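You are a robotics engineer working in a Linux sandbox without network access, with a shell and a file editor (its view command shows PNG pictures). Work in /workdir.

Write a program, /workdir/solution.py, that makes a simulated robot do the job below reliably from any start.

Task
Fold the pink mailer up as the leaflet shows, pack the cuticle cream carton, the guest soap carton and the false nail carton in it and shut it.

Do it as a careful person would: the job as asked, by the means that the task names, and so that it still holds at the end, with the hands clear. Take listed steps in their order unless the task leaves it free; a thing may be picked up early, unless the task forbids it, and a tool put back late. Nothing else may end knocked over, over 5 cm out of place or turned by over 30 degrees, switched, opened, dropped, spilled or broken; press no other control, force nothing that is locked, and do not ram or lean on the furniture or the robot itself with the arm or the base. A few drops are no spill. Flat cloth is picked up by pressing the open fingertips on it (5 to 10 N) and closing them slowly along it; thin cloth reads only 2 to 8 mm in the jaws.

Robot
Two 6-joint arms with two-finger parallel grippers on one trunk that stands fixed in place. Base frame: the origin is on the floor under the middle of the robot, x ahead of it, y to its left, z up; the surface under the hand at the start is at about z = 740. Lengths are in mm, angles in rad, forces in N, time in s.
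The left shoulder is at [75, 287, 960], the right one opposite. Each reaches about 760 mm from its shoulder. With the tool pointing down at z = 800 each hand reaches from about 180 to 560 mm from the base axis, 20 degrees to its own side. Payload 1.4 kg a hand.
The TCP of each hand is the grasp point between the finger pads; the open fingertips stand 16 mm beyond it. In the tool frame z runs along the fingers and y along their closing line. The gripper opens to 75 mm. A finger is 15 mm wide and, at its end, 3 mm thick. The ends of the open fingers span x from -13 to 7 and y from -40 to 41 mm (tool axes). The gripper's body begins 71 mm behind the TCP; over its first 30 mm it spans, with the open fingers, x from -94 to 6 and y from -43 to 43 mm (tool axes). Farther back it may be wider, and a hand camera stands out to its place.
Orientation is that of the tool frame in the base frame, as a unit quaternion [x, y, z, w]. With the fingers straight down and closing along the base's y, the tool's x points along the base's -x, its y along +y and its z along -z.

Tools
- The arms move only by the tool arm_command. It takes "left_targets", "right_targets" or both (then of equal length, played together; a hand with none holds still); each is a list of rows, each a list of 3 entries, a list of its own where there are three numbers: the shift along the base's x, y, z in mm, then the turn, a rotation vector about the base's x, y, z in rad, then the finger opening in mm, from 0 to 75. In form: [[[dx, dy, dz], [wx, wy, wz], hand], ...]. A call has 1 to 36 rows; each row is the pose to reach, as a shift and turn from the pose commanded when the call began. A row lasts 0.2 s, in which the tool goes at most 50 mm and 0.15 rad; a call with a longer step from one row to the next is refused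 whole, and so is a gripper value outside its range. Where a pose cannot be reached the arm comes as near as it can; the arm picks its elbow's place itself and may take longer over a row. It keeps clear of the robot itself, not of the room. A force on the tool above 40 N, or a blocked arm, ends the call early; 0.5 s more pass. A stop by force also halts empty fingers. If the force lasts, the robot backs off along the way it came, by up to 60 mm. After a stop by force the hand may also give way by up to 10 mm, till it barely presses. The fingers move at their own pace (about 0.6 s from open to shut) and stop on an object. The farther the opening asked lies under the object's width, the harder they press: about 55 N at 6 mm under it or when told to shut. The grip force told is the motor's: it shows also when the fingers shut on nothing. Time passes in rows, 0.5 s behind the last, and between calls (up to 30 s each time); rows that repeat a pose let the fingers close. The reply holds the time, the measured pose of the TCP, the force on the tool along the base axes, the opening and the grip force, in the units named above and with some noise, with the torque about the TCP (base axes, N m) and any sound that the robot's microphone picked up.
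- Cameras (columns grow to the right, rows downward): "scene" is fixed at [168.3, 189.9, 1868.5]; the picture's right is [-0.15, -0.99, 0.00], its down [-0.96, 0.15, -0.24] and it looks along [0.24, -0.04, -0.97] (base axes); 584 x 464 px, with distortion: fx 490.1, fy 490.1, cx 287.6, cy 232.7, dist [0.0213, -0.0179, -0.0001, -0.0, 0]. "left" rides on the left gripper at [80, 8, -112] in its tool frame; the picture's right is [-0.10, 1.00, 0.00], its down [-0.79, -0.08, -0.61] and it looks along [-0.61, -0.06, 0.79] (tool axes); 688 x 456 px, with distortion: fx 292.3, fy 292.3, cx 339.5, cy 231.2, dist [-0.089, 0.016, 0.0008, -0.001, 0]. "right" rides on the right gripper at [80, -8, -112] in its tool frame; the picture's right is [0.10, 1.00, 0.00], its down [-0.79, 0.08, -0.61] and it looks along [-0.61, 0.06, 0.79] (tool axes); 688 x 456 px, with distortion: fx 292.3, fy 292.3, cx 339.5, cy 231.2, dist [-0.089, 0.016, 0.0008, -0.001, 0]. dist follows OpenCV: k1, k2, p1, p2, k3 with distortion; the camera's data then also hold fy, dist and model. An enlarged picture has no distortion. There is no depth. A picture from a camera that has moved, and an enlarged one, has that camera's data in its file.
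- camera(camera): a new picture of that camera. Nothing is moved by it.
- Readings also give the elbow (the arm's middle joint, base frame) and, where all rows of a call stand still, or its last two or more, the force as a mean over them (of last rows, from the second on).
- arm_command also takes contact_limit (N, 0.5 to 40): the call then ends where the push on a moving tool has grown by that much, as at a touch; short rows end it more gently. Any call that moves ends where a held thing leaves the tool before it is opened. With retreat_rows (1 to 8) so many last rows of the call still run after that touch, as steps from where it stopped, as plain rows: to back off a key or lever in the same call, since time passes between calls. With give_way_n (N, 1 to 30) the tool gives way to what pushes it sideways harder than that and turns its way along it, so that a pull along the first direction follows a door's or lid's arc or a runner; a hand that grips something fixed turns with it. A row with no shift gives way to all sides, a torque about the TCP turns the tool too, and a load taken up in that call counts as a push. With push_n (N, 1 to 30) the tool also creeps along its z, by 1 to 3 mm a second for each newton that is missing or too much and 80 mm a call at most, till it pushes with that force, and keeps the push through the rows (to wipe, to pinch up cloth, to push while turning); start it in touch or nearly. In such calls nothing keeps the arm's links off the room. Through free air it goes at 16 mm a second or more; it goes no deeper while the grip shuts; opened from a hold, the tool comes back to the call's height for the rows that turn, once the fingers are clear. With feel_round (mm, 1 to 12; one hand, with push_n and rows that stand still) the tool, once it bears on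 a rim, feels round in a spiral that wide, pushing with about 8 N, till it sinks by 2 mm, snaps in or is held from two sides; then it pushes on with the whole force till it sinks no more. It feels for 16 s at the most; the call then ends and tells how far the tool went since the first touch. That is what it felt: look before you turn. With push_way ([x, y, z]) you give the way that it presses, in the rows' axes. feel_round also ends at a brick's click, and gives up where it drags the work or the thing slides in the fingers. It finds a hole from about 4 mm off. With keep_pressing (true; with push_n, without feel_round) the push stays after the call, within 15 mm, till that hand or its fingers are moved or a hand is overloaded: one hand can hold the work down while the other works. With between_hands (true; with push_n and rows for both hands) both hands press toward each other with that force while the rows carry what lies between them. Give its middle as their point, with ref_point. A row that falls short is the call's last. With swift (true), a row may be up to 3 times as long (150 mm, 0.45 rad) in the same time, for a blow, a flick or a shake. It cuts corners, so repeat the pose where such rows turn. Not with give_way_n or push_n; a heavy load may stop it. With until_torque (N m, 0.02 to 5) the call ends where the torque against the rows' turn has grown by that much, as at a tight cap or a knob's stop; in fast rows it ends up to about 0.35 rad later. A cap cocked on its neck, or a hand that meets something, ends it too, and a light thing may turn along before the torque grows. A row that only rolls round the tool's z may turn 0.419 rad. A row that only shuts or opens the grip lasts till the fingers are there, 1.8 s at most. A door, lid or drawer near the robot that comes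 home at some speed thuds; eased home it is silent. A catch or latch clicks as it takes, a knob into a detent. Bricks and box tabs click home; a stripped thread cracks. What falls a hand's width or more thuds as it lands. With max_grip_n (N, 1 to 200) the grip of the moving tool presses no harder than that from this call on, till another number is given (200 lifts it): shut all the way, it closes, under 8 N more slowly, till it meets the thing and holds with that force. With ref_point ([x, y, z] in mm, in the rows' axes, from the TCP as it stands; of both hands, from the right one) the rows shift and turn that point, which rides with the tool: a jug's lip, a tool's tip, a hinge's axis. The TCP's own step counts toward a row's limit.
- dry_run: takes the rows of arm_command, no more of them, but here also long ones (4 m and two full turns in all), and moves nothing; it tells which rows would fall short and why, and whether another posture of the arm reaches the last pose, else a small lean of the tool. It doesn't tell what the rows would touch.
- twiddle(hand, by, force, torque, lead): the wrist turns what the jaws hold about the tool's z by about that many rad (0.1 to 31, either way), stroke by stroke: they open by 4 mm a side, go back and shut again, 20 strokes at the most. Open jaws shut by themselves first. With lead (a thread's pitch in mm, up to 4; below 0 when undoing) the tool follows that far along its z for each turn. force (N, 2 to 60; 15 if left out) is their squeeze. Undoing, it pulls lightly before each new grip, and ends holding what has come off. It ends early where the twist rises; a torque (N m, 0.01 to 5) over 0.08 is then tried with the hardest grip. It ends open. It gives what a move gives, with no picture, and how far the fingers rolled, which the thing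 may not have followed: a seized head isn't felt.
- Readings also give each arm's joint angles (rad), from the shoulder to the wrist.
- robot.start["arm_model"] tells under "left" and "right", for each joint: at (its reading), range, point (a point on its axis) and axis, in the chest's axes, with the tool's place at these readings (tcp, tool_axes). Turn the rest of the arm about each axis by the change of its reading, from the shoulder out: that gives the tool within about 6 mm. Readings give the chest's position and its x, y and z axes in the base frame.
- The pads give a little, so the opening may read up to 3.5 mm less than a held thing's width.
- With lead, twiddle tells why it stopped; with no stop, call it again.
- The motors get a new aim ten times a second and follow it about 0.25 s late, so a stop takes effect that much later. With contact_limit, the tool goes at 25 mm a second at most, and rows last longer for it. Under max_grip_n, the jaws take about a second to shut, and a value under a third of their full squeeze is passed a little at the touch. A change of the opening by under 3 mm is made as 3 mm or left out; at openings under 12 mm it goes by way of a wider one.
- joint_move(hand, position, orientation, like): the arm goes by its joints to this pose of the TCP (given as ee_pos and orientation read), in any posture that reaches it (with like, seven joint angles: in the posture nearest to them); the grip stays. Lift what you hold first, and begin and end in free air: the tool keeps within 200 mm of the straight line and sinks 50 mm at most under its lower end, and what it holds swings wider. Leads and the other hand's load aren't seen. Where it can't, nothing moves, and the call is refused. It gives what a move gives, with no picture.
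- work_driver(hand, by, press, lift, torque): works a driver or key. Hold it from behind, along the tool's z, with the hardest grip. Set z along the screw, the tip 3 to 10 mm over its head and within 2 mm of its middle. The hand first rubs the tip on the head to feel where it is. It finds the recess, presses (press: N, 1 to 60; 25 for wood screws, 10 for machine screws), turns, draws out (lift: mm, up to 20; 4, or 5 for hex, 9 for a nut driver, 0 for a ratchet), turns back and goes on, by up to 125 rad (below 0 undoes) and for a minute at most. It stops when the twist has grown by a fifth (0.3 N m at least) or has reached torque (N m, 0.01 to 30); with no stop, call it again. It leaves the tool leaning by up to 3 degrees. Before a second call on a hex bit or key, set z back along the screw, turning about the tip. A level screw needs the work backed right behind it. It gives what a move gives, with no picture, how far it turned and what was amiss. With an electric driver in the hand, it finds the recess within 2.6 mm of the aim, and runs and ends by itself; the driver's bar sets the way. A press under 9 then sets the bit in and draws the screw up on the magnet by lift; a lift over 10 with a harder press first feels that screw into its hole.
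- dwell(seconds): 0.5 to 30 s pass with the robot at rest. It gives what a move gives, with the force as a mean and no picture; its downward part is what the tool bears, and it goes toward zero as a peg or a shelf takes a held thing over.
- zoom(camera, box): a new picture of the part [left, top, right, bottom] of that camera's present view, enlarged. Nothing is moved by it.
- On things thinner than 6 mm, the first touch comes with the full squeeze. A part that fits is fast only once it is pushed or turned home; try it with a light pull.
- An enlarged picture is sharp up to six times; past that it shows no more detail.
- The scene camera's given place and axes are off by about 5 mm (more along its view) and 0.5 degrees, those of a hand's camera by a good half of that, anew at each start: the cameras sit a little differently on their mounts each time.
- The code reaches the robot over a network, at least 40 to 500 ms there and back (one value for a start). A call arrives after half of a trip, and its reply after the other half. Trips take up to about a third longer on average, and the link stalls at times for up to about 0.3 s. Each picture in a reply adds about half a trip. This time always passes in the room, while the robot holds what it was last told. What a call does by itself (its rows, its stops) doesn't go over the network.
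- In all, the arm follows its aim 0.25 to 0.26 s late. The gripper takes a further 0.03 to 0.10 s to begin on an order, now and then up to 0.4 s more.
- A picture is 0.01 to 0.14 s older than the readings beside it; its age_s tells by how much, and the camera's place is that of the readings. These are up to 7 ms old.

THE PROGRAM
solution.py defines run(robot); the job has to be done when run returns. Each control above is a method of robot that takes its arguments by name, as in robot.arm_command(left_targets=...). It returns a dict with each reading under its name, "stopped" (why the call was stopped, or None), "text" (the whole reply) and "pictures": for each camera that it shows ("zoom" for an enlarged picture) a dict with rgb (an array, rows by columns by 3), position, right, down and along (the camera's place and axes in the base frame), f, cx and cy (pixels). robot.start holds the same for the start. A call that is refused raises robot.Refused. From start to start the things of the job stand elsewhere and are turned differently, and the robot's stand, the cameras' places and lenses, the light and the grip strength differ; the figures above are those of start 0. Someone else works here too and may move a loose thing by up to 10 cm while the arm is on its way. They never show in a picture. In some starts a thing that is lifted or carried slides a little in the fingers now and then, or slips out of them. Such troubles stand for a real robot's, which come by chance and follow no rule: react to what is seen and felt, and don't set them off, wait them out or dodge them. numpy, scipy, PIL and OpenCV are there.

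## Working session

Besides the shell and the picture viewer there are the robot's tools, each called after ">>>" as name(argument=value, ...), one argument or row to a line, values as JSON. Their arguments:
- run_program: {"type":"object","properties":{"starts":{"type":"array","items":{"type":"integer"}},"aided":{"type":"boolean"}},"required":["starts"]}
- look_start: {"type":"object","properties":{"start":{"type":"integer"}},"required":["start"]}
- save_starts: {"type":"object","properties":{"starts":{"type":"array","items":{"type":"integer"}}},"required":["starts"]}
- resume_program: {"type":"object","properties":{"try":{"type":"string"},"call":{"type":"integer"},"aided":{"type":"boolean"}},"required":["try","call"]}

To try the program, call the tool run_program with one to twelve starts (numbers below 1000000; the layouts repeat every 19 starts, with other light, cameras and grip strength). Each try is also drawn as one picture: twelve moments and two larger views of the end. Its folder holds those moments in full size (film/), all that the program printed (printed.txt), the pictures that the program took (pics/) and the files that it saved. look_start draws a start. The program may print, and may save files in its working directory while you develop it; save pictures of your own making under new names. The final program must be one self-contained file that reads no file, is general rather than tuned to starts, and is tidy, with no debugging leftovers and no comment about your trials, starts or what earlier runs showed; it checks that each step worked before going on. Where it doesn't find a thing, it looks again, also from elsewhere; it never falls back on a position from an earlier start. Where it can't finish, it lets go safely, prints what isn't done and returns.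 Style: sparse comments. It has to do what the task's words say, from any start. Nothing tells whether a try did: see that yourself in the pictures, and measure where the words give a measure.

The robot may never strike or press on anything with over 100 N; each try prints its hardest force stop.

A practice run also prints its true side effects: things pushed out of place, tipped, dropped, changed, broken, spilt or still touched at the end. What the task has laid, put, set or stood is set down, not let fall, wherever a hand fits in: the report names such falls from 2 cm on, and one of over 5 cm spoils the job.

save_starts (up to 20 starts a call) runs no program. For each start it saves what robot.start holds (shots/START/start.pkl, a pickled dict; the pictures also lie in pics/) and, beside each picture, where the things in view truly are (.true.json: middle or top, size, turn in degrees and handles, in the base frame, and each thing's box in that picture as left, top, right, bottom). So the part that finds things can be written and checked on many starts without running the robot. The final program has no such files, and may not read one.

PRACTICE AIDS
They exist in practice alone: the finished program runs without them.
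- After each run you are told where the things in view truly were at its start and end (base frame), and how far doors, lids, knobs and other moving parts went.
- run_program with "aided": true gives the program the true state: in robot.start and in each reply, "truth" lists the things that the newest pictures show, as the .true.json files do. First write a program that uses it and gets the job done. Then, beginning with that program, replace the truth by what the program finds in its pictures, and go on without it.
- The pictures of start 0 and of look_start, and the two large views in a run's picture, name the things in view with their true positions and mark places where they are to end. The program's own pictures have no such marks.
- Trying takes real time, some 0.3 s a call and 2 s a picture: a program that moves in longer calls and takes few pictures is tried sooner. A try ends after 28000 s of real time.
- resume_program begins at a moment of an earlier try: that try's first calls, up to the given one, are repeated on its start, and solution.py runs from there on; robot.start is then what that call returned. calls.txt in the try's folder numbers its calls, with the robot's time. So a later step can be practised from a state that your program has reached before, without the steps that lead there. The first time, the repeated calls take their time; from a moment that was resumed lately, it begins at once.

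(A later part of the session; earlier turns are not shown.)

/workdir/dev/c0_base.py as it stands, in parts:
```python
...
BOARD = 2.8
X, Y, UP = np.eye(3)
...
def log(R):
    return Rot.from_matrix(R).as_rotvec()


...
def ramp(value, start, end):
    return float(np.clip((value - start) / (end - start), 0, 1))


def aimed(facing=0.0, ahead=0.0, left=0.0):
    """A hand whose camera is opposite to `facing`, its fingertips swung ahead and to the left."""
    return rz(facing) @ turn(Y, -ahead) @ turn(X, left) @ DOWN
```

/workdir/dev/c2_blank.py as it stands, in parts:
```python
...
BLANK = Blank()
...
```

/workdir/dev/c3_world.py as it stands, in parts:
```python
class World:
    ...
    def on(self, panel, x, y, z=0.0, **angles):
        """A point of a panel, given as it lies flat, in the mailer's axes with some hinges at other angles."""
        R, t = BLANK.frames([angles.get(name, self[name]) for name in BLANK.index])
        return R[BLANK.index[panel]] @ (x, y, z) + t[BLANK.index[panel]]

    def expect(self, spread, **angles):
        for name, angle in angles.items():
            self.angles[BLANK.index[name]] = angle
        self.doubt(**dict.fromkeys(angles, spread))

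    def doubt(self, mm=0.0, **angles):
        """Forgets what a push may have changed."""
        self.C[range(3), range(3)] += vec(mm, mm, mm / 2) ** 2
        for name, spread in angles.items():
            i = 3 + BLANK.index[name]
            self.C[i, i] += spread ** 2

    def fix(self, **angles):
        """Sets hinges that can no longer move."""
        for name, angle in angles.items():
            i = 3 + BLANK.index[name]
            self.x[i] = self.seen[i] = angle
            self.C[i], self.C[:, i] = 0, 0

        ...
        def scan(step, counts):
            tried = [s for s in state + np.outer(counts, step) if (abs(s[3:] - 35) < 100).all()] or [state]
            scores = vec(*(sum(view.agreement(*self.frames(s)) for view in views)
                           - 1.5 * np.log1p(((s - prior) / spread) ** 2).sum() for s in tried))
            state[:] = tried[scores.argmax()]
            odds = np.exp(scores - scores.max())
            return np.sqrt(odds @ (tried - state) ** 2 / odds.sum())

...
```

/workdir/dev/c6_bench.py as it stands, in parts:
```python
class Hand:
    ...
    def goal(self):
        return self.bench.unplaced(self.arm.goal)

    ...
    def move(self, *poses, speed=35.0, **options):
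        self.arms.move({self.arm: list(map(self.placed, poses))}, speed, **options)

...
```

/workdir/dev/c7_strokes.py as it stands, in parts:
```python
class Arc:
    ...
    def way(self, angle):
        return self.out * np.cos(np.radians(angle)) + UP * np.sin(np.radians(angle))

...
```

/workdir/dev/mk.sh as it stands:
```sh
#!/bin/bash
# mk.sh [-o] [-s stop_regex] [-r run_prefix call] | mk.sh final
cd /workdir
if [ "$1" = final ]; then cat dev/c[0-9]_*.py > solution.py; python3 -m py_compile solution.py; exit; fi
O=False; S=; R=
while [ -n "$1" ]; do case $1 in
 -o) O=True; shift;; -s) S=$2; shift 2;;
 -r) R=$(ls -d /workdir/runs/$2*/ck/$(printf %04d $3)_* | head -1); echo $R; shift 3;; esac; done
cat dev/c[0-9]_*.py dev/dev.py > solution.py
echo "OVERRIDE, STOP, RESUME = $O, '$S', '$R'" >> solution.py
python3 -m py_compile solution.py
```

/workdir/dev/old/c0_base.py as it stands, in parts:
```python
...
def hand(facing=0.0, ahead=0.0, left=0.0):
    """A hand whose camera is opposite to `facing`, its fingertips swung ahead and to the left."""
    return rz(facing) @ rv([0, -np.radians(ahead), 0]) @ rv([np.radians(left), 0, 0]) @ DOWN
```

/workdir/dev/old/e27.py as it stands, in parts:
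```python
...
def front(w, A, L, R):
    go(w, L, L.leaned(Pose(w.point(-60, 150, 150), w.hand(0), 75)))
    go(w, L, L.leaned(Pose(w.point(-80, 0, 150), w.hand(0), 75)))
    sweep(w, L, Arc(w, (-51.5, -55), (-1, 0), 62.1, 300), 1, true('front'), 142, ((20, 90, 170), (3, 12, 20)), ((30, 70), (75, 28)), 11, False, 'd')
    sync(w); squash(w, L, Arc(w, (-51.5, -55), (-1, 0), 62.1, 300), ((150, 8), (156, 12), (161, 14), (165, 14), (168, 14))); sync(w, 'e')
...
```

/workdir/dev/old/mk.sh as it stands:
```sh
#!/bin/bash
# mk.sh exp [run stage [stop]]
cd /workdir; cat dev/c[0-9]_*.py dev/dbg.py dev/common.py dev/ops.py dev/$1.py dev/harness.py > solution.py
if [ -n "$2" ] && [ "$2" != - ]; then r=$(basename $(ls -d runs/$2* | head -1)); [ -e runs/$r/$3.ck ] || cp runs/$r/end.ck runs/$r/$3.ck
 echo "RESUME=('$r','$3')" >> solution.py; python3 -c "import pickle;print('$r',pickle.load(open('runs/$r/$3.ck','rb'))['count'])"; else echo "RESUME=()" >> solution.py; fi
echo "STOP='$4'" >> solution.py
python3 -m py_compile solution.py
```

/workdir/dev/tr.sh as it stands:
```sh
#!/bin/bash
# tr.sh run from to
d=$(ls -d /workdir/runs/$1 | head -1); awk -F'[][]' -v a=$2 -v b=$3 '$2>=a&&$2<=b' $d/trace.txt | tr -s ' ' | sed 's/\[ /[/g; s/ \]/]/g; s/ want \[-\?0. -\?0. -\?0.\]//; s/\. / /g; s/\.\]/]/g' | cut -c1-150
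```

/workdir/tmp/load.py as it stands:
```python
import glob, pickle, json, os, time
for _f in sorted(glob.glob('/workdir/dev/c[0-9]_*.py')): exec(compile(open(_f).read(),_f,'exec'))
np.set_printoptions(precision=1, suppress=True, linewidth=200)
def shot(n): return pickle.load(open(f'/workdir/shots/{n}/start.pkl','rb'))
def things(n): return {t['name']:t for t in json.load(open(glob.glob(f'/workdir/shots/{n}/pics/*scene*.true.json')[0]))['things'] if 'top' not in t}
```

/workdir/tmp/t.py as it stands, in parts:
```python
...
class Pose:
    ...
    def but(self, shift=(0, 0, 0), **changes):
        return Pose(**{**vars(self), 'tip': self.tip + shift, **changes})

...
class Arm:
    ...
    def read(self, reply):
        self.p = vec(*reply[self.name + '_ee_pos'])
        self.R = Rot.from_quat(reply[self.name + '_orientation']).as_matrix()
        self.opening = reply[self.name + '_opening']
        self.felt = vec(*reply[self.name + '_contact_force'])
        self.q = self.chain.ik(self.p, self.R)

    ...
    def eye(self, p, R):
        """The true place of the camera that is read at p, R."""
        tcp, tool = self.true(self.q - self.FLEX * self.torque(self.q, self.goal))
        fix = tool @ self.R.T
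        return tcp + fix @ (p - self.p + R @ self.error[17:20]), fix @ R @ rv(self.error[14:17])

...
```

```bash
cd /workdir; grep -n "def peel" -A26 dev/old/ops.py | cut -c1-170; for s in 0 5 13 17; do grep "peel<" runs/087_start$s/trace.txt | tr -s ' ' | awk '{print $0}' | sed 's/.*err/err/; s/want.*F/F/' | tail -6 | tr '\n' '|'; echo; done
```

```text
40:def peel(w, arm, arc, side, tops=(20, 36), inset=6, squeeze=10, roll=0):
41-    A = w.arms
42-    def pose(a, grip, squeeze=0):
43-        return Pose(base, rv(np.cross(arc.out, UP) * np.radians(a)) @ arc.hand(side, 3, roll), grip, -side, -UP * 15, squeeze).resting()
44-    base = arc.pivot - arc.out * inset + UP * BOARD / 2
45-    on = pose(0, 75).but(force=(0, 0, 0))
46-    go(w, arm, on.but(UP * 40)); print('land', A.land(arm, on, 15)); show(w, 'landed', arm)
47-    base = base + arm.goal.tip - on.tip
48-    push = dict(push_n=20, push_way=[0, 0, -1]); span = arc.radius + inset
49-    for top in tops:
50-        A.move({arm: [pose(0, span, 20)] * 7}, max_grip_n=squeeze, **push); show(w, 'shut', arm)
51-        A.move({arm: [pose(top, span, 20)]}, 6, **push); show(w, 'peeled', arm); see(w, arm.name, 'peel%d' % top)
52-        A.move({arm: [pose(top / 2, span, 20), pose(top / 3, 75), pose(top / 3, 75), pose(0, 75)]}, 8, **push)
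53-    letgo(w, arm, UP * 40); see(w, arm.name)
54-def poke(w, arm, wall, s, hand_, lean=80, top=140, start=-14, high=12):
55-    A = w.arms
56-    ear = wall[0] + 'ear' + 'LR'[s < 0]; x = (51.5 + high) * (1 if wall == 'back' else -1)
57-    def pose(e, share):
58-        r = np.interp(e, (0, 40, 120, 160), (37, 33, 33, 36))
59-        at = lambda z: w.on(ear, x, s * (85 + r), z, **{wall: lean - np.interp(e, (100, 160), (0, 4)), ear: e})
60-        tip = at(-6.5); short = 108 - s * (tip - w.point(0, 0)) @ w.along(0, 1)
61-        if e < 0 < short: tip = tip + w.along(0, s * short)
62-        return arm.leaned(Pose(tip, hand_(e), 0, 0, (at(1) - at(0)) * 2.6 * share))
63-    p0 = pose(start, 0).but(w.along(np.sign(x) * 16, 0)); out = w.along(0, s * 40, 0)
64-    go(w, arm, arm.leaned(p0.but(out * 1.2 + UP * 30))); A.move({arm: [arm.leaned(p0.but(out * 0.8)), arm.leaned(p0.but(out * 0.4)), p0]}, 15); show(w, 'arrived', arm)
65-    A.track(arm, [pose(e, np.clip((e - start - 14) / 14, 0, 1)) for e in [*np.linspace(start, top, 22), top, top]], 8); show(w, ear, arm); see(w, arm.name, f'{ear}1')
66-    A.move({arm: [pose(e, np.clip((e - 90) / 80, 0, 1)) for e in np.linspace(top, 70, 8)] + [arm.leaned(pose(70, 0).but(out * 1.5))]}, 10); tell(w, ear + 'z', 150)
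err [-4.6 3.8 -2.2] F [-0.8 1.2 17.9] g 65.0 |err [-0.5 4.2 -4.5] F [-2.1 1. 10.6] g 49.8 |err [-9.5 4.2 -3.3] F [-3.6 2.9 26.9] g 74.5 |err [-6.2 4.7 -2.1] F [ 0.2 2. 17.1] g 59.7 |err [-3.3 4.4 -3.7] F [-2.4 1. 12.8] g 59.3 |err [-10.6 3.7 -4.5] F [-4.7 3.9 27.6] g 74.5 |
err [-4.7 3.6 -2.4] F [-1.8 0.3 18.5] g 67.2 |err [-4.5 1.4 -2.7] F [-3.1 0.3 15.7] g 65.0 |err [-6.4 2.3 -2.7] F [-1.5 1.4 18. ] g 74.8 |err [-6.4 2.3 -2.4] F [-2.3 4.5 20.6] g 63.1 |err [-4.4 2.4 -4.1] F [-2.7 -0.4 13. ] g 59.2 |err [-11.3 2.5 -5.1] F [-4.2 2.9 31.1] g 74.5 |
err [-4. 4.7 -1.6] F [-3.2 2.4 19.8] g 64.4 |err [-1.1 4.8 -4. ] F [-2.5 -0.3 9.7] g 49.7 |err [-10.2 4.5 -3.1] F [-4.2 3.7 27.5] g 74.2 |err [-6.5 5. -1.6] F [-2.9 2. 16.8] g 59.8 |err [-5.7 4.3 -2.9] F [-3.6 1.1 12.1] g 59.4 |err [-12.2 4. -4.3] F [-5. 4.8 31.9] g 74.5 |
err [-5.9 4.2 -2.2] F [-2.4 0.2 15.8] g 64.0 |err [-4.9 3.9 -2.9] F [-2.7 3.1 16. ] g 63.4 |err [-8.2 4.5 -2.5] F [-1.1 1.4 17.2] g 74.9 |err [-6.5 4.3 -2.2] F [-2.2 4.1 20.4] g 63.4 |err [-8.1 3.7 -3. ] F [ 1.1 1.3 12.8] g 58.2 |err [-17.2 2.5 -5.6] F [-7. 6.5 36.4] g 74.2 |
```

```bash
cd /workdir; grep -v "obs [lr] " runs/087_start17/log.txt | grep -v "l+s 0.[5-9].* 0.[01]s" | cut -c1-110 | head -70
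```

```text
[1] == measure t=4 cpu=1
[3]   obs s 0.71  0.2s [ 338.  380. -140.] d(1,-10,-0.6)
[4]    locate green scene False 
[6]    locate green right True d[-2.6 -7.6 -0.5] -1 tilt 0
[8]    locate orange scene False 
[10]    locate orange right True d[-1.3 -3.9  0. ] -1 tilt 0
[12]    locate purple scene False 
[14]    locate purple right True d[-1.1 -4.9 -0.5] -1 tilt 0
[29]   obs s 0.69  0.0s [ 337.  380. -140.] d(0,-10,-0.7)
[29]    drag [104. -39.]
[32]   obs l+s 0.08 REJECTED 0.1s [ 337.  380. -140.] d(0,-10,-0.7)
[32]   obs l+s 0.76  0.9s [ 336.  380. -140.] d(-1,-10,-0.7)
[50]   obs l+s 0.76  0.3s [ 418.  350. -145.] d(-1,-7,0.1)
[50]    swivel 40.0 [403. 309.]
[72]   obs l+s 0.04 REJECTED 0.5s [ 420.  413. -105.] d(-1,-4,12.1)
[72]   obs l+s 0.78  1.6s [ 419.  415. -117.] d(-2,-2,0.0) front=3~1/0!
[72]    swivel 40.0 [403. 309.]
[72] PRINT Trying again: no edge of the mailer can be pushed.
[75] == measure t=112 cpu=9
[77]   obs s 0.79  0.2s [ 421.  409. -117.] d(0,-8,-0.2) front=0~0/0
[78]    locate green scene False 
[80]    locate green right True d[ -3.4 -10.3  -0.5] -1 tilt 0
[82]    locate orange scene False 
[84]    locate orange right True d[-1.6 -3.7  0. ] 1 tilt 0
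[86]    locate purple scene False 
[88]    locate purple right True d[-1.9 -4.6 -0.5] -2 tilt 0
[103]   obs s 0.77  0.0s [ 421.  409. -117.] d(-0,-8,-0.2)
[103]    swivel 40.0 [403. 305.]
[106]   obs l+s 0.04 REJECTED 0.1s [ 421.  409. -117.] d(-0,-8,-0.2)
[106]   obs l+s 0.81  0.9s [ 421.  409. -117.] d(0,-8,-0.3)
[125]   obs l+s 0.76  0.5s [ 407.  437. -108.] d(-5,-2,0.4)
[125]    drag [ 11. -85.]
[145]   obs l+s 0.04 REJECTED 0.3s [ 417.  350. -108.] d(-2,-19,5.4)
[145]   obs l+s 0.79  1.7s [ 414.  368. -112.] d(-5,-1,0.7) topL=-3~2
[145]    swivel 40.0 [403. 305.]
[165]   obs l+s 0.08 REJECTED 0.4s [383. 422. -72.] d(-25,20,25.7)
[165]   obs l+s 0.28 REJECTED 1.8s [383. 422. -72.] d(-25,20,25.7)
[167]   obs s 0.78  0.8s [402. 401. -98.] d(-6,-1,0.2)
[167]   obs l+s 0.78  0.2s [403. 401. -98.] d(-5,-1,0.1)
[167]    swivel 40.0 [403. 305.]
[185]   obs l+s 0.04 REJECTED 0.4s [424. 406. -58.] d(-11,-7,-1.0)
[185]   obs l+s 0.78  2.0s [429. 411. -57.] d(-6,-2,-0.2) wingL=-3~7 topL=1~1/-0
[185]    drag [-53. -64.]
[206]   obs l+s 0.78  0.3s [382. 354. -54.] d(-6,-2,0.2)
[206]    swivel 39.0 [403. 305.]
[229]   obs l+s 0.76  0.5s [368. 357. -49.] d(-7,-2,0.4)
[229]    swivel 34.0 [403. 305.]
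[251]   obs l+s 0.76  0.5s [299. 359. -16.] d(-6,-2,-0.1)
[251]    drag [ 46. -91.]
[270]   obs l+s 0.77  0.3s [335. 290. -13.] d(-6,-2,0.3)
[270]    drag [ 10. -22.]
[290]   obs l+s 0.77  0.3s [340. 275. -12.] d(-6,-2,-0.2)
[290]    drag [ 5. -7.]
[310]   obs l+s 0.77  0.5s [342. 270. -12.] d(-7,-2,-0.1)
[331]   obs s 0.60  0.0s [342. 269. -12.] d(-7,-3,-0.2)
[354]   obs s 0.60  0.0s [342. 269. -12.] d(-7,-3,-0.1)
[354] == peel_front t=498 cpu=37
[377]   obs l+s 0.76  0.3s [340. 271. -12.] d(-7,-2,0.6) front=12~0/13
[377] == tip_floor t=531 cpu=38
[381]   obs r+s 0.60  0.1s [341. 271. -13.] d(-6,-2,0.4)
[418]   obs l+s 0.70  0.5s [342. 274. -12.] d(-6,-2,-0.3) front=18~0/18 back=29~1/32 lid=4~1
[418] == swing_back t=599 cpu=41
```

```bash
cd /workdir; bash dev/tr.sh 087_start17 213 226; bash dev/tr.sh 087_start17 155 163;  bash dev/tr.sh 087_start17 241 249; grep -h -A3 swivel runs/087_start{5,13,16}/log.txt | grep -v REJ | grep -v '^--' | cut -c1-70 | head -40
```

```text
[213] settle<approach l tip [60.6 196.5 35.1] err [-1.4 -3.5 -4.9] F [2.2 5.8 -0.7] g 0.0 
[214] land<swivel l tip [59.7 195.2 6] err [-2.3 -4.8 -2] F [0.1 0.8 0.9] g 0.0 
[215] settle<land l tip [63.5 204.2 8.2] err [1.5 4.2 0.2] F [-3.6 -6.3 0.8] g 0.0 
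[216] settle<land l tip [60.4 195.6 2.9] err [-1.6 -4.4 -5.1] F [-1.1 -0.5 -0.3] g 0.0 
[217] settle<land l tip [62.2 199.8 7.4] err [0.2 -0.2 -0.6] F [-1 0.6 -1.7] g 0.0 
[218] land<swivel l tip [62.4 200.1 4.7] err [0.4 0.1 4.7] F [0.1 0 0.7] g 0.0 
[219] land<swivel l tip [62.6 199.8 2.8] err [0.6 -0.2 4.3] F [-1.1 -1.3 1.6] g 0.0 
[220] land<swivel l tip [62.5 200 0.3] err [0.5 -0 3.3] F [-3.4 -6.5 1.4] g 0.0 
[221] land<swivel l tip [62.4 200.4 -0.6] err [0.4 0.4 3.9] F [0.2 -1.6 2.8] g 0.0 
[222] land<swivel l tip [62.4 200.7 -1] err [0.4 0.7 5] F [-4.2 -7 4] g 0.0 
[223] land<swivel l tip [62.1 200.7 -1.2] err [0.1 0.7 6.3] F [2.5 3.3 7.1] g 0.0 
[224] land<swivel l tip [62.9 203 2.6] err [0.3 1.1 1.6] want [0 0 -3] F [-2 -7 0] g 0.0 
[225] swivel<lay l tip [-128.9 131.1 3] err [-6.2 -8.8 2] want [-1.9 -1.6 -2.5] F [0.9 6 -1.5] g 0.0 
[226] leave<swivel l tip [-119.8 139.8 73.4] err [1.2 2.4 0.4] F [-0.1 0.2 -1.3] g 0.0 
[155] settle<land l tip [61.9 202.6 8.8] err [-0.1 2.6 0.8] F [-1.4 2.8 -0.4] g 0.0 
[156] settle<land l tip [62 203 9.6] err [-0 3 1.6] F [1.4 -5 1.3] g 0.0 
[157] land<swivel l tip [61.3 204.9 1.7] err [-0.7 4.9 1.7] F [1.7 -7.2 2.4] g 0.0 
[158] land<swivel l tip [61.7 204 0.9] err [-0.3 4 2.4] F [-1.8 7.2 6.2] g 0.0 
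[159] land<swivel l tip [62.2 203.9 0.5] err [0.2 3.9 3.5] F [-1.9 6.4 8.2] g 0.0 
[160] land<swivel l tip [61.8 203.6 1.2] err [-0 -1.7 -1.7] want [0 0 -3] F [-2.8 5.9 3.2] g 0.0 
[161] swivel<lay l tip [-129.3 133.5 1.6] err [-2.1 -2.8 -1.3] want [-1.9 -1.6 -2.5] F [-1 7.4 2.2] g 0.0 
[162] leave<swivel l tip [-121 139.6 71.7] err [0.7 -0.3 0.1] F [-4.9 6.5 -0.7] g 0.0 
[163] go<survey l tip [-97.7 39.4 125.5] err [0.6 1.2 0.5] F [-1.6 3.6 0.4] g 0.0 
[241] land<swivel l tip [63.6 202.5 2] err [1.6 2.5 2] F [-3.4 -6.1 1.5] g 0.0 
[242] land<swivel l tip [63.2 201 -0.1] err [1.2 1 1.4] F [-3 -5.6 1.2] g 0.0 
[243] land<swivel l tip [62.6 200.1 -0.5] err [0.6 0.1 2.5] F [-1 -2.5 1.5] g 0.0 
[244] land<swivel l tip [61.7 199.4 -1.5] err [-0.3 -0.6 3] F [2.2 5.2 6.2] g 0.0 
[245] land<swivel l tip [61.4 199.3 -1.9] err [-0.6 -0.7 4.1] F [3.6 4.6 7.9] g 0.0 
[246] land<swivel l tip [61.6 199.1 -1] err [-0.3 -1.5 -1.3] want [0 0 -3] F [3 5.9 2.3] g 0.0 
[247] swivel<lay l tip [-106.5 148.6 -1.6] err [-4 -5.9 -2] want [-2.1 -1.4 -2.5] F [1 0.3 -1] g 0.0 
[248] leave<swivel l tip [-97.7 152.7 67.1] err [0.4 -1.4 -1.2] F [-0.9 0.4 -2.3] g 0.0 
[249] go<survey l tip [-57.7 89.1 125.3] err [-2.7 -0.9 0.3] F [2.8 2.5 0.4] g 0.0 
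[20]    swivel -25.0 [403. 297.]
[23]   obs l+s 0.80  1.0s [415. 271.  10.] d(-8,-1,0.1)
[39]    swivel -6.0 [393. 247.]
[42]   obs l+s 0.80  0.1s [382. 295.  -9.] d(-11,0,-0.5)
[60]   obs l+s 0.76  2.4s [373. 307. -16.] d(-10,-0,-0.4)
[39]    swivel -40.0 [403. 297.]
[42]   obs l+s 0.85  0.1s [382. 283.  69.] d(-4,4,-0.3)
[60]   obs l+s 0.84  1.4s [398. 243.  32.] d(-5,4,0.2)
[60]    swivel -40.0 [403. 297.]
[63]   obs l+s 0.88  0.0s [398. 243.  32.] d(-5,4,0.2) flap=-3~1
[79]   obs l+s 0.68  2.2s [352. 259.  11.] d(-7,9,0.1) lid=8~1 flap=-1
[79]    swivel -26.0 [403. 297.]
[82]   obs l+s 0.83  0.1s [352. 258.  11.] d(-7,8,0.1) lid=7~1/0!FIX f
[98]   obs l+s 0.73  0.4s [314. 281. -12.] d(-5,6,0.1) lid=1~1
[98]    swivel -3.0 [393. 247.]
[101]   obs l+s 0.72  0.1s [314. 281. -12.] d(-5,6,0.1) flap=-16~1 fea
[117]   obs l+s 0.74  0.5s [323. 284. -17.] d(-5,7,-0.7) topL=2~1/-0 f
[117]    drag [ 22. -24.]
[39]    swivel -39.0 [403. 297.]
[42]   obs l+s 0.68  0.1s [345. 230.  24.] d(-7,-5,-0.6)
[57]   obs l+s 0.78  2.1s [286. 259.  -6.] d(-9,-4,-0.1) topL=-11~3/0!
[57]    swivel -9.0 [393. 247.]
[60]   obs l+s 0.63  0.0s [286. 259.  -6.] d(-9,-4,-0.1) topL=-0~2/0 i
[73]   obs l+s 0.75  0.4s [285. 249. -14.] d(-8,-3,-0.1)
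[73]    drag [60. 11.]
```

```bash
cd /workdir; cat > dev/ed.py <<'P'
def sub(name, *pairs):
    import glob
    p = glob.glob(f'/workdir/dev/{name}*.py')[0]; s = open(p).read()
    for a, b in zip(pairs[::2], pairs[1::2]):
        assert s.count(a) == 1, (name, s.count(a), a)
        s = s.replace(a, b)
    open(p, 'w').write(s)
P
cd dev; python3 - <<'P'
from ed import sub
sub('c2', "('floor', None, (0, 0), (0, 0),", "('floor', None, (51.5, 0), (0, 1),",
"""    The mailer's x runs from the floor's middle toward the lid, its y to the left.
""", """    The mailer's x runs from the floor's middle toward the lid, its y to the left. The floor may tip up at the front.
""",
"""        self.chain = np.zeros((len(names), len(names)), bool)
""", """        self.chain = np.eye(len(names), dtype=bool)
""",
"""                self.chain[i] = self.chain[self.parent[i]]
                self.chain[i, i] = True
""", """                self.chain[i] |= self.chain[self.parent[i]]
""",
"""        R, t = turns.copy(), np.tile(UP * BOARD / 2, (len(turns), 1))
""", """        R, t = turns.copy(), np.tile(UP * BOARD / 2 + self.pivot[0] - turns[0] @ self.pivot[0], (len(turns), 1))
""")
sub('c3', """        pairs = [steps[BLANK.parent[i - 3] + 3] - steps[i] for i in loose if i > 3 and BLANK.parent[i - 3] + 3 in loose]
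        for step in pairs:
            scan(step, range(-3, 4))
""", """        for i, j in enumerate(BLANK.parent[1:], 1):
            if i + 3 in loose and j + 3 in loose and BLANK.axis[i] @ BLANK.axis[j]:
                scan(steps[j + 3] - steps[i + 3] * (BLANK.axis[i] @ BLANK.axis[j]), range(-3, 4))
""",
"""        self.C = (C + C.T)[:n, :n] / 2
""", """        free = np.diag(self.C) > 0
        self.C = (C + C.T)[:n, :n] / 2 * np.outer(free, free)
""")
sub('c6', """        hand.move(*(pose.but(UP * hand.goal.tip[2]) for pose in path), speed=8)
""", """        hand.move(*(pose.but(UP * hand.goal.tip[2]) for pose in path), speed=8, push_n=3, push_way=[0, 0, -1])
""")
sub('c7', "pose(lift / 3, 75), pose(0, 75), speed=8, **push)", "pose(lift / 3, 75), pose(0, 75), speed=3, **push)",
"def sweep(hand, arc, finger, start, top, end, leans, grips, depth, gap=6):", "def sweep(hand, arc, finger, start, top, end, leans, grips, bite, depth, gap=6):",
"""        push = arc.way(angle + 90) - arc.way(angle) * np.interp(angle, (30, 70), (0.8, 0))
""", """        push = arc.way(angle + 90) * arc.moment / arc.radius * share - arc.way(angle) * bite * ramp(angle, 70, 30) * held
""",
"def pose(angle, share):\n        lean = np.interp(angle, *leans)", "def pose(angle, share, held):\n        lean = np.interp(angle, *leans)",
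"finger, push * share * arc.moment / arc.radius)", "finger, push)",
"first = pose(start, 0).but", "first = pose(start, 0, 0).but",
"[pose(start, 0.5)] * 3", "[pose(start, 0.3, 0.8)] * 3",
"pose(a, ramp(a, start - 20, start + 20)) for", "pose(a, ramp(a, start - 20, start + 20), 1) for",
"pose(a, ramp(a, end, top)) for", "pose(a, ramp(a, end, top), 0) for")
sub('c8', """        start = 1 + np.degrees(np.arcsin((self.on('front', -113.6, 0)[2] - BOARD / 2) / arc.radius))
        sweep(self.left, arc, 1, start, 88, 22, ((0, 60), (3, 10)), ((20, 50), (75, 14)), 11)
""", """        self.expect(1, floor=self['back'])
        start = max(4.5, np.degrees(np.arcsin((self.on('front', -113.6, 0)[2] - BOARD / 2) / arc.radius)))
        sweep(self.left, arc, 1, start, 88, 22, ((0, 60), (3, 10)), ((20, 50), (75, 14)), 3 + self.attempt / 2, 12)
""",
"""        self.expect(10, back=34)
        self.doubt(8, front=5, lid=3)
""", """        self.expect(10, back=32, floor=0)
        self.doubt(8, front=5, lid=1)
""",
"((40, 80), (75, 30)), 20, 13)", "((40, 80), (75, 30)), 1.5, 20, 13)",
"((30, 70), (75, 28)), 11)", "((30, 70), (75, 28)), 3.9, 11)",
"""aimed(90, 35), 75), 24)
""", """aimed(90, 35), 75), 24)
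        self.fix(floor=0)
""")
P
cd ..; python3 tmp/dry.py 0 | cut -c1-150; bash dev/mk.sh -o -s 'tuck_ear_-1'
```

```text
== start 0
   swivel -16.0 [393. 247.] -> [361. 220. -15.]
   drag [-16.  40.] -> [345. 260. -15.]
calls 445 rows 3712 22s {('force_front', 'left'): array([70.4, -2.7]), ('tuck_ear', 'left'): array([-10.1,  99. ]), ('pack', 'left'): array([-8.7, 99.
```

>>> run_program(
  starts=[0,5,10,16],
  aided=true,
)

```text
start 0: the program ran to its end; ended at 930 s after 493 calls; force stops 0; side effects: none; picture: runs/088_start0/film.png
truly, at the start (base frame, mm): pink mailer middle [381.0, 204.0, 741.0], turned -89.0 degrees; cuticle cream carton middle [433.0, -132.0, 753.0], turned 134.0 degrees; pink mailer top [385.0, 204.0, 743.0], turned -89.0 degrees; guest soap carton middle [389.0, -173.0, 752.0], turned 134.0 degrees; false nail carton middle [344.0, -216.0, 752.0], turned 134.0 degrees; gift tray middle [389.0, -173.0, 746.0], turned 134.0 degrees; pink mailer right front ear middle [301.0, 95.0, 741.0], turned to -0.0 degrees (shut 90.0, open 0.0); pink mailer right inner wall middle [384.0, 15.0, 741.0], turned to -0.0 degrees (shut 90.0, open 0.0); pink mailer front wall middle [299.0, 202.0, 741.0], turned to 0.0 degrees (shut 90.0, open 0.0); pink mailer right outer wall middle [383.0, 84.0, 741.0], turned to -0.0 degrees (shut 90.0, open 0.0); pink mailer right wall top middle [383.0, 49.0, 741.0], turned to -0.0 degrees (shut 90.0, open 0.0); pink mailer right back ear middle [464.0, 97.0, 741.0], turned to 0.0 degrees (shut 90.0, open 0.0); pink mailer left front ear middle [298.0, 310.0, 741.0], turned to -0.0 degrees (shut 90.0, open 0.0); pink mailer back wall middle [464.0, 205.0, 741.0], turned to -0.0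 degrees (shut 90.0, open 0.0); pink mailer left outer wall middle [379.0, 324.0, 741.0], turned to -0.0 degrees (shut 90.0, open 0.0); pink mailer left wall top middle [379.0, 358.0, 741.0], turned to -0.0 degrees (shut 90.0, open 0.0)
truly, at the end (base frame, mm): pink mailer middle [348.0, 256.0, 742.0], turned -107.0 degrees; cuticle cream carton middle [433.0, -132.0, 753.0], turned 134.0 degrees; pink mailer top [352.0, 255.0, 743.0], turned -107.0 degrees; guest soap carton middle [389.0, -173.0, 752.0], turned 134.0 degrees; false nail carton middle [344.0, -216.0, 752.0], turned 134.0 degrees; folded purple t-shirt middle [406.0, -512.0, 769.0], turned -89.0 degrees; folded purple t-shirt middle [412.0, -508.0, 749.0], turned -91.0 degrees; pink mailer left front ear middle [312.0, 380.0, 765.0], turned to 7.3 degrees (shut 90.0, open 0.0); pink mailer left inner wall middle [404.0, 437.0, 742.0], turned to 0.7 degrees (shut 90.0, open 0.0); pink mailer left wall top middle [394.0, 404.0, 742.0], turned to 0.7 degrees (shut 90.0, open 0.0); gift tray middle [389.0, -173.0, 746.0], turned 134.0 degrees; pink mailer left outer wall middle [384.0, 371.0, 742.0], turned to 0.0 degrees (shut 90.0, open 0.0); pink mailer front wall middle [278.0, 278.0, 764.0], turned to 45.2 degrees (shut 90.0, open 0.0); pink mailer left back ear middle [437.0, 342.0, 771.0], turned to -1.2 degrees (shut 90.0, open 0.0); pink mailer left lid wing middle [477.0, 311.0, 837.0], turned to -54.4 degrees (shut 90.0, open 0.0); pink mailer lid middle [435.0, 230.0, 846.0], turned to -14.6 degrees (shut 90.0, open 0.0)
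truly, parts that move: pink mailer right front ear turns from 90 (shut) to 0 (open) degrees: -0 at the start, -0 to 1.4 on the way, 1.2 at the end; pink mailer right inner wall turns from 90 (shut) to 0 (open) degrees: -0 at the start, -0 to 4.9 on the way, 0.3 at the end; pink mailer front wall turns from 90 (shut) to 0 (open) degrees: 0 at the start, 0 to 98.4 on the way, 45.2 at the end; pink mailer right outer wall turns from 90 (shut) to 0 (open) degrees: -0 at the start, -0.4 to 4.3 on the way, -0 at the end; pink mailer right wall top turns from 90 (shut) to 0 (open) degrees: -0 at the start, -0.3 to 10.8 on the way, -0.2 at the end; pink mailer right back ear turns from 90 (shut) to 0 (open) degrees: 0 at the start, -6.6 to 0.1 on the way, -1.2 at the end; pink mailer left front ear turns from 90 (shut) to 0 (open) degrees: -0 at the start, -0 to 18.9 on the way, 7.3 at the end; pink mailer back wall turns from 90 (shut) to 0 (open) degrees: -0 at the start, -0.6 to 116.5 on the way, 75.8 at the end
Trying again: the robot refused: row 1 steps farther than a row can; nothing moved.
Trying again: the robot refused: row 1 steps farther than a row can; nothing moved.
Trying again: the robot refused: row 1 steps farther than a row can; nothing moved.
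Trying again: the robot refused: row 1 steps farther than a row can; nothing moved.
Stopped: force back failed four times. Not done: standing up the back wall; standing up the front wall; folding the left side; folding the right side; packing the cuticle cream carton; packing the guest soap carton; packing the false nail carton; folding the wings and shutting the lid.

start 5: the program ran to its end; ended at 963 s after 586 calls; force stops 0; side effects: none; picture: runs/088_start5/film.png
truly, at the start (base frame, mm): pink mailer middle [423.0, 272.0, 741.0], turned -80.0 degrees; cuticle cream carton middle [436.0, -146.0, 753.0], turned -80.0 degrees; pink mailer top [427.0, 272.0, 743.0], turned -80.0 degrees; guest soap carton middle [495.0, -135.0, 752.0], turned -80.0 degrees; false nail carton middle [556.0, -124.0, 752.0], turned -80.0 degrees; pink mailer front wall middle [342.0, 257.0, 741.0], turned to 0.0 degrees (shut 90.0, open 0.0); pink mailer right front ear middle [362.0, 152.0, 741.0], turned to -0.0 degrees (shut 90.0, open 0.0); pink mailer left front ear middle [324.0, 364.0, 741.0], turned to -0.0 degrees (shut 90.0, open 0.0); folded purple t-shirt middle [456.0, -462.0, 769.0], turned -89.0 degrees; pink mailer right outer wall middle [444.0, 154.0, 741.0], turned to -0.0 degrees (shut 90.0, open 0.0); folded purple t-shirt middle [462.0, -458.0, 749.0], turned -91.0 degrees; pink mailer left outer wall middle [402.0, 390.0, 741.0], turned to -0.0 degrees (shut 90.0, open 0.0); pink mailer right wall top middle [450.0, 119.0, 741.0], turned to -0.0 degrees (shut 90.0, open 0.0); pink mailer back wall middle [505.0, 286.0, 741.0], turned to -0.0 degrees (shut 90.0, open 0.0); pink mailer left wall top middle [396.0, 424.0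, 741.0], turned to -0.0 degrees (shut 90.0, open 0.0); pink mailer right inner wall middle [456.0, 86.0, 741.0], turned to -0.0 degrees (shut 90.0, open 0.0)
truly, at the end (base frame, mm): pink mailer middle [350.0, 260.0, 742.0], turned -105.0 degrees; cuticle cream carton middle [436.0, -146.0, 753.0], turned -80.0 degrees; pink mailer top [354.0, 259.0, 743.0], turned -105.0 degrees; guest soap carton middle [495.0, -135.0, 752.0], turned -80.0 degrees; false nail carton middle [556.0, -124.0, 752.0], turned -80.0 degrees; folded purple t-shirt middle [456.0, -462.0, 769.0], turned -89.0 degrees; folded purple t-shirt middle [462.0, -458.0, 749.0], turned -91.0 degrees; pink mailer left front ear middle [301.0, 385.0, 750.0], turned to -0.1 degrees (shut 90.0, open 0.0); pink mailer left inner wall middle [400.0, 442.0, 742.0], turned to 0.3 degrees (shut 90.0, open 0.0); pink mailer left wall top middle [391.0, 409.0, 742.0], turned to 1.2 degrees (shut 90.0, open 0.0); pink mailer left outer wall middle [382.0, 376.0, 742.0], turned to 0.0 degrees (shut 90.0, open 0.0); pink mailer left back ear middle [430.0, 336.0, 778.0], turned to 64.9 degrees (shut 90.0, open 0.0); pink mailer front wall middle [272.0, 281.0, 750.0], turned to 16.0 degrees (shut 90.0, open 0.0); pink mailer left lid wing middle [479.0, 328.0, 836.0], turned to -0.5 degrees (shut 90.0, open 0.0); gift tray middle [495.0, -135.0, 746.0], turned -80.0 degrees; pink mailer lid middle [452.0, 232.0, 837.0], turned to 28.9 degrees (shut 90.0, open 0.0)
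truly, parts that move: pink mailer front wall turns from 90 (shut) to 0 (open) degrees: 0 at the start, 0 to 38.9 on the way, 16 at the end; pink mailer right front ear turns from 90 (shut) to 0 (open) degrees: -0 at the start, -0 to 4 on the way, 1.3 at the end; pink mailer left front ear turns from 90 (shut) to 0 (open) degrees: -0 at the start, -0.1 to -0 on the way, -0.1 at the end; pink mailer right outer wall turns from 90 (shut) to 0 (open) degrees: -0 at the start, -0 to 6 on the way, 0 at the end; pink mailer left outer wall turns from 90 (shut) to 0 (open) degrees: -0 at the start, -1.7 to 0.5 on the way, 0 at the end; pink mailer right wall top turns from 90 (shut) to 0 (open) degrees: -0 at the start, -0.4 to 0.2 on the way, -0.2 at the end; pink mailer back wall turns from 90 (shut) to 0 (open) degrees: -0 at the start, -0.1 to 93.7 on the way, 47.6 at the end; pink mailer left wall top turns from 90 (shut) to 0 (open) degrees: -0 at the start, -0 to 1.2 on the way, 1.2 at the end
Trying again: the robot refused: row 1 steps farther than a row can; nothing moved.
Trying again: the robot refused: row 1 steps farther than a row can; nothing moved.
Stopped: swing back failed four times. Not done: standing up the back wall; standing up the front wall; folding the left side; folding the right side; packing the cuticle cream carton; packing the guest soap carton; packing the false nail carton; folding the wings and shutting the lid.

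start 10: the program ran to its end; ended at 780 s after 456 calls; force stops 0; side effects: none; picture: runs/088_start10/film.png
truly, at the start (base frame, mm): pink mailer middle [415.0, 318.0, 741.0], turned -101.0 degrees; cuticle cream carton middle [513.0, -167.0, 753.0], turned 19.0 degrees; pink mailer top [419.0, 317.0, 743.0], turned -101.0 degrees; guest soap carton middle [493.0, -111.0, 752.0], turned 19.0 degrees; false nail carton middle [473.0, -52.0, 752.0], turned 19.0 degrees; pink mailer right front ear middle [314.0, 228.0, 741.0], turned to -0.0 degrees (shut 90.0, open 0.0); pink mailer right outer wall middle [392.0, 200.0, 741.0], turned to -0.0 degrees (shut 90.0, open 0.0); pink mailer right wall top middle [385.0, 166.0, 741.0], turned to -0.0 degrees (shut 90.0, open 0.0); pink mailer right inner wall middle [379.0, 132.0, 741.0], turned to -0.0 degrees (shut 90.0, open 0.0); pink mailer right back ear middle [475.0, 196.0, 741.0], turned to 0.0 degrees (shut 90.0, open 0.0); pink mailer front wall middle [334.0, 334.0, 741.0], turned to 0.0 degrees (shut 90.0, open 0.0); pink mailer back wall middle [497.0, 302.0, 741.0], turned to -0.0 degrees (shut 90.0, open 0.0); folded purple t-shirt middle [456.0, -462.0, 769.0], turned -89.0 degrees; pink mailer right lid wing middle [557.0, 188.0, 741.0], turned to 0.0 degrees (shut 90.0, open 0.0); folded purple t-shirt middle [462.0, -458.0, 749.0], turned -91.0 degrees; pink mailer left front ear middle [356.0, 439.0, 741.0], turned to -0.0 degrees (shut 90.0, open 0.0)
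truly, at the end (base frame, mm): pink mailer middle [347.0, 274.0, 742.0], turned -107.0 degrees; cuticle cream carton middle [513.0, -167.0, 753.0], turned 19.0 degrees; pink mailer top [350.0, 273.0, 743.0], turned -107.0 degrees; guest soap carton middle [493.0, -111.0, 752.0], turned 19.0 degrees; false nail carton middle [473.0, -52.0, 752.0], turned 19.0 degrees; folded purple t-shirt middle [456.0, -462.0, 769.0], turned -89.0 degrees; folded purple t-shirt middle [462.0, -458.0, 749.0], turned -91.0 degrees; pink mailer left front ear middle [301.0, 400.0, 750.0], turned to -0.0 degrees (shut 90.0, open 0.0); pink mailer left inner wall middle [401.0, 455.0, 742.0], turned to 0.4 degrees (shut 90.0, open 0.0); pink mailer left wall top middle [392.0, 422.0, 742.0], turned to 0.4 degrees (shut 90.0, open 0.0); pink mailer left outer wall middle [381.0, 389.0, 742.0], turned to 0.0 degrees (shut 90.0, open 0.0); pink mailer left lid wing middle [453.0, 346.0, 851.0], turned to 1.4 degrees (shut 90.0, open 0.0); pink mailer front wall middle [269.0, 298.0, 750.0], turned to 15.8 degrees (shut 90.0, open 0.0); pink mailer left back ear middle [435.0, 359.0, 770.0], turned to -1.2 degrees (shut 90.0, open 0.0); pink mailer lid middle [424.0, 250.0, 851.0], turned to 1.3 degrees (shut 90.0, open 0.0); pink mailer tuck flap middle [443.0, 245.0, 926.0], turned to 0.0 degrees (shut 90.0, open 0.0)
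truly, parts that move: pink mailer right front ear turns from 90 (shut) to 0 (open) degrees: -0 at the start, -0 to 1.3 on the way, 1.2 at the end; pink mailer right outer wall turns from 90 (shut) to 0 (open) degrees: -0 at the start, -0.2 to 1.3 on the way, 0 at the end; pink mailer right wall top turns from 90 (shut) to 0 (open) degrees: -0 at the start, -0.2 to -0 on the way, -0.2 at the end; pink mailer right inner wall turns from 90 (shut) to 0 (open) degrees: -0 at the start, -0 to 0.2 on the way, 0.2 at the end; pink mailer right back ear turns from 90 (shut) to 0 (open) degrees: 0 at the start, -2.1 to 0.3 on the way, -1.2 at the end; pink mailer front wall turns from 90 (shut) to 0 (open) degrees: 0 at the start, 0 to 36.3 on the way, 15.8 at the end; pink mailer back wall turns from 90 (shut) to 0 (open) degrees: -0 at the start, -0.1 to 79.6 on the way, 74.3 at the end; pink mailer right lid wing turns from 90 (shut) to 0 (open) degrees: 0 at the start, 0 to 0.2 on the way, 0.2 at the end
Trying again: the robot refused: row 1 steps farther than a row can; nothing moved.
Trying again: the robot refused: row 1 steps farther than a row can; nothing moved.
Trying again: the robot refused: row 1 steps farther than a row can; nothing moved.
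Trying again: the robot refused: row 1 steps farther than a row can; nothing moved.
Stopped: force back failed four times. Not done: standing up the back wall; standing up the front wall; folding the left side; folding the right side; packing the cuticle cream carton; packing the guest soap carton; packing the false nail carton; folding the wings and shutting the lid.

start 16: the program ran to its end; ended at 835 s after 488 calls; force stops 1, the hardest at 40 N; side effects: none; picture: runs/088_start16/film.png
truly, at the start (base frame, mm): pink mailer middle [344.0, 99.0, 741.0], turned -61.0 degrees; cuticle cream carton middle [436.0, -283.0, 753.0], turned 60.0 degrees; pink mailer top [348.0, 101.0, 743.0], turned -61.0 degrees; guest soap carton middle [384.0, -253.0, 752.0], turned 60.0 degrees; false nail carton middle [330.0, -221.0, 752.0], turned 60.0 degrees; pink mailer front wall middle [272.0, 59.0, 741.0], turned to 0.0 degrees (shut 90.0, open 0.0); pink mailer right front ear middle [325.0, -35.0, 741.0], turned to -0.0 degrees (shut 90.0, open 0.0); pink mailer left front ear middle [221.0, 154.0, 741.0], turned to -0.0 degrees (shut 90.0, open 0.0); pink mailer right outer wall middle [402.0, -7.0, 741.0], turned to -0.0 degrees (shut 90.0, open 0.0); gift tray middle [384.0, -253.0, 746.0], turned 60.0 degrees; pink mailer left outer wall middle [287.0, 204.0, 741.0], turned to -0.0 degrees (shut 90.0, open 0.0); pink mailer back wall middle [417.0, 139.0, 741.0], turned to -0.0 degrees (shut 90.0, open 0.0); pink mailer right wall top middle [419.0, -37.0, 741.0], turned to -0.0 degrees (shut 90.0, open 0.0); pink mailer left wall top middle [270.0, 234.0, 741.0], turned to -0.0 degrees (shut 90.0, open 0.0); pink mailer right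 back ear middle [468.0, 44.0, 741.0], turned to 0.0 degrees (shut 90.0, open 0.0); pink mailer left back ear middle [364.0, 232.0, 741.0], turned to 0.0 degrees (shut 90.0, open 0.0)
truly, at the end (base frame, mm): pink mailer middle [361.0, 265.0, 742.0], turned -110.0 degrees; cuticle cream carton middle [436.0, -283.0, 753.0], turned 60.0 degrees; pink mailer top [365.0, 264.0, 743.0], turned -110.0 degrees; guest soap carton middle [384.0, -253.0, 752.0], turned 60.0 degrees; false nail carton middle [330.0, -221.0, 752.0], turned 60.0 degrees; folded purple t-shirt middle [406.0, -562.0, 769.0], turned -89.0 degrees; folded purple t-shirt middle [412.0, -558.0, 749.0], turned -91.0 degrees; gift tray middle [384.0, -253.0, 746.0], turned 60.0 degrees; pink mailer left front ear middle [322.0, 394.0, 750.0], turned to -0.0 degrees (shut 90.0, open 0.0); pink mailer left inner wall middle [426.0, 443.0, 742.0], turned to 0.5 degrees (shut 90.0, open 0.0); pink mailer left wall top middle [414.0, 411.0, 742.0], turned to 0.5 degrees (shut 90.0, open 0.0); pink mailer left outer wall middle [402.0, 378.0, 741.0], turned to 0.0 degrees (shut 90.0, open 0.0); pink mailer left lid wing middle [468.0, 333.0, 851.0], turned to 6.0 degrees (shut 90.0, open 0.0); pink mailer front wall middle [285.0, 293.0, 750.0], turned to 15.6 degrees (shut 90.0, open 0.0); pink mailer left back ear middle [454.0, 346.0, 770.0], turned to -1.3 degrees (shut 90.0, open 0.0); pink mailer lid middle [436.0, 238.0, 851.0], turned to 1.2 degrees (shut 90.0, open 0.0)
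truly, parts that move: pink mailer front wall turns from 90 (shut) to 0 (open) degrees: 0 at the start, 0 to 37.6 on the way, 15.6 at the end; pink mailer right front ear turns from 90 (shut) to 0 (open) degrees: -0 at the start, -0 to 1.3 on the way, 1.3 at the end; pink mailer left front ear turns from 90 (shut) to 0 (open) degrees: -0 at the start, -0 to -0 on the way, -0 at the end; pink mailer right outer wall turns from 90 (shut) to 0 (open) degrees: -0 at the start, -0.2 to 1.4 on the way, -0.1 at the end; pink mailer left outer wall turns from 90 (shut) to 0 (open) degrees: -0 at the start, -0 to 0.8 on the way, 0 at the end; pink mailer back wall turns from 90 (shut) to 0 (open) degrees: -0 at the start, -0.3 to 81.7 on the way, 75.1 at the end; pink mailer right wall top turns from 90 (shut) to 0 (open) degrees: -0 at the start, -0.2 to -0 on the way, -0.1 at the end; pink mailer left wall top turns from 90 (shut) to 0 (open) degrees: -0 at the start, -0 to 0.5 on the way, 0.5 at the end
Trying again: the robot refused: row 1 steps farther than a row can; nothing moved.
Trying again: the robot refused: row 1 steps farther than a row can; nothing moved.
Trying again: the robot refused: row 1 steps farther than a row can; nothing moved.
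Trying again: the robot refused: row 1 steps farther than a row can; nothing moved.
Stopped: force back failed four times. Not done: standing up the back wall; standing up the front wall; folding the left side; folding the right side; packing the cuticle cream carton; packing the guest soap carton; packing the false nail carton; folding the wings and shutting the lid.
```

```bash
cd /workdir; cat > dev/lg.sh <<'P'
#!/bin/bash
# lg.sh run from [to] : log without unremarkable observations
awk -F'[][]' -v a=$2 -v b=${3:-99999} '$2>=a&&$2<=b' /workdir/runs/$1/log.txt | grep -Ev 'obs [lrs+]+ 0\.[5-9].*\)\s*$' | sed -E 's/ +/ /g; s/ [0-9.]+s \[[^]]*\]//; s/ cpu=.*//; s/; the commanded.*//; s/\(the readings.*//' | cut -c1-${W:-160}
P
bash dev/lg.sh 088_start5 150; echo;  bash dev/lg.sh 088_start16 150 330
```

```text
[159] obs l+s 0.75 d(-9,1,-0.5) front=12~0/12
[159] == tip_floor t=252
[202] obs l+s 0.71 d(-9,-0,-0.2) front=17~0/17 back=31~1/32
[202] == swing_back t=327
[235] obs l+s 0.73 d(-8,0,-0.0) back=66~1 bearL=-3~1
[235] == force_back t=380
[250] PRINT Trying again: the robot refused: row 1 steps farther than a row can; nothing moved.
[257] obs l+s 0.12 REJECTED d(89,21,-27.0) back=67~15/63! lid=-0~15/-6! bearL=-3~15/37! wingL=2~15/-8!
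[257] obs l+s 0.73 d(-7,2,-0.3) front=23~3 back=64~0/63 lid=-8~1/-6 bearL=38~0/37 wingL=-7~1/-8
[261] obs r+s 0.61 d(-7,1,-0.4) front=16~1/17
[262] == force_back t=450
[262] drag [103. 36.]
[277] obs l+s 0.45 REJECTED d(47,22,4.6) back=64~0/58!
[277] obs l+s 0.71 d(-8,0,0.1) back=60~0/58
[277] swivel -23.0 [393. 247.]
[297] swivel -9.0 [393. 247.]
[317] swivel -6.0 [393. 247.]
[336] drag [ 65. -29.]
[355] drag [ 40. -15.]
[373] drag [17. -6.]
[424] PRINT Trying again: the robot refused: row 1 steps farther than a row can; nothing moved.
[431] obs l+s 0.74 d(-8,-0,0.1) back=45~1/44 bearL=66~1/65 wingL=-12~2/-7!
[436] == swing_back t=732
[436] swivel 6.0 [393. 247.]
[455] swivel 4.0 [393. 247.]
[473] swivel 4.0 [393. 247.]
[491] drag [-8. 23.]
[544] obs l+s 0.71 d(-8,1,-0.4) back=56~0 lid=31~1 wingL=0~1/-0
[544] == swing_back t=878
[561] obs l+s 0.72 d(-8,1,-0.4) back=47~1
[561] == swing_back t=912
[578] == swing_back t=945
[578] PRINT Stopped: swing back failed four times. Not done: standing up the back wall; standing up the front wall; folding the left side; folding the right sid
[582] END t=963

[155] == peel_front t=237
[178] == peel_front t=274
[203] obs l+s 0.74 d(-7,-2,-0.7) front=10~0/11
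[203] == tip_floor t=314
[242] obs l+s 0.74 d(-7,-3,-0.8) front=16~0/16 back=31~1/32
[242] == swing_back t=382
[273] obs l+s 0.72 d(-7,-2,-0.6) back=66~1 bearL=-3~1
[273] == force_back t=430
[288] PRINT Trying again: the robot refused: row 1 steps farther than a row can; nothing moved.
[295] obs l+s 0.74 d(-8,-3,-0.7) back=57~1/56
[300] == swing_back t=493
[328] obs l+s 0.72 d(-7,-3,-0.8) back=72~0
[328] == force_back t=537
```

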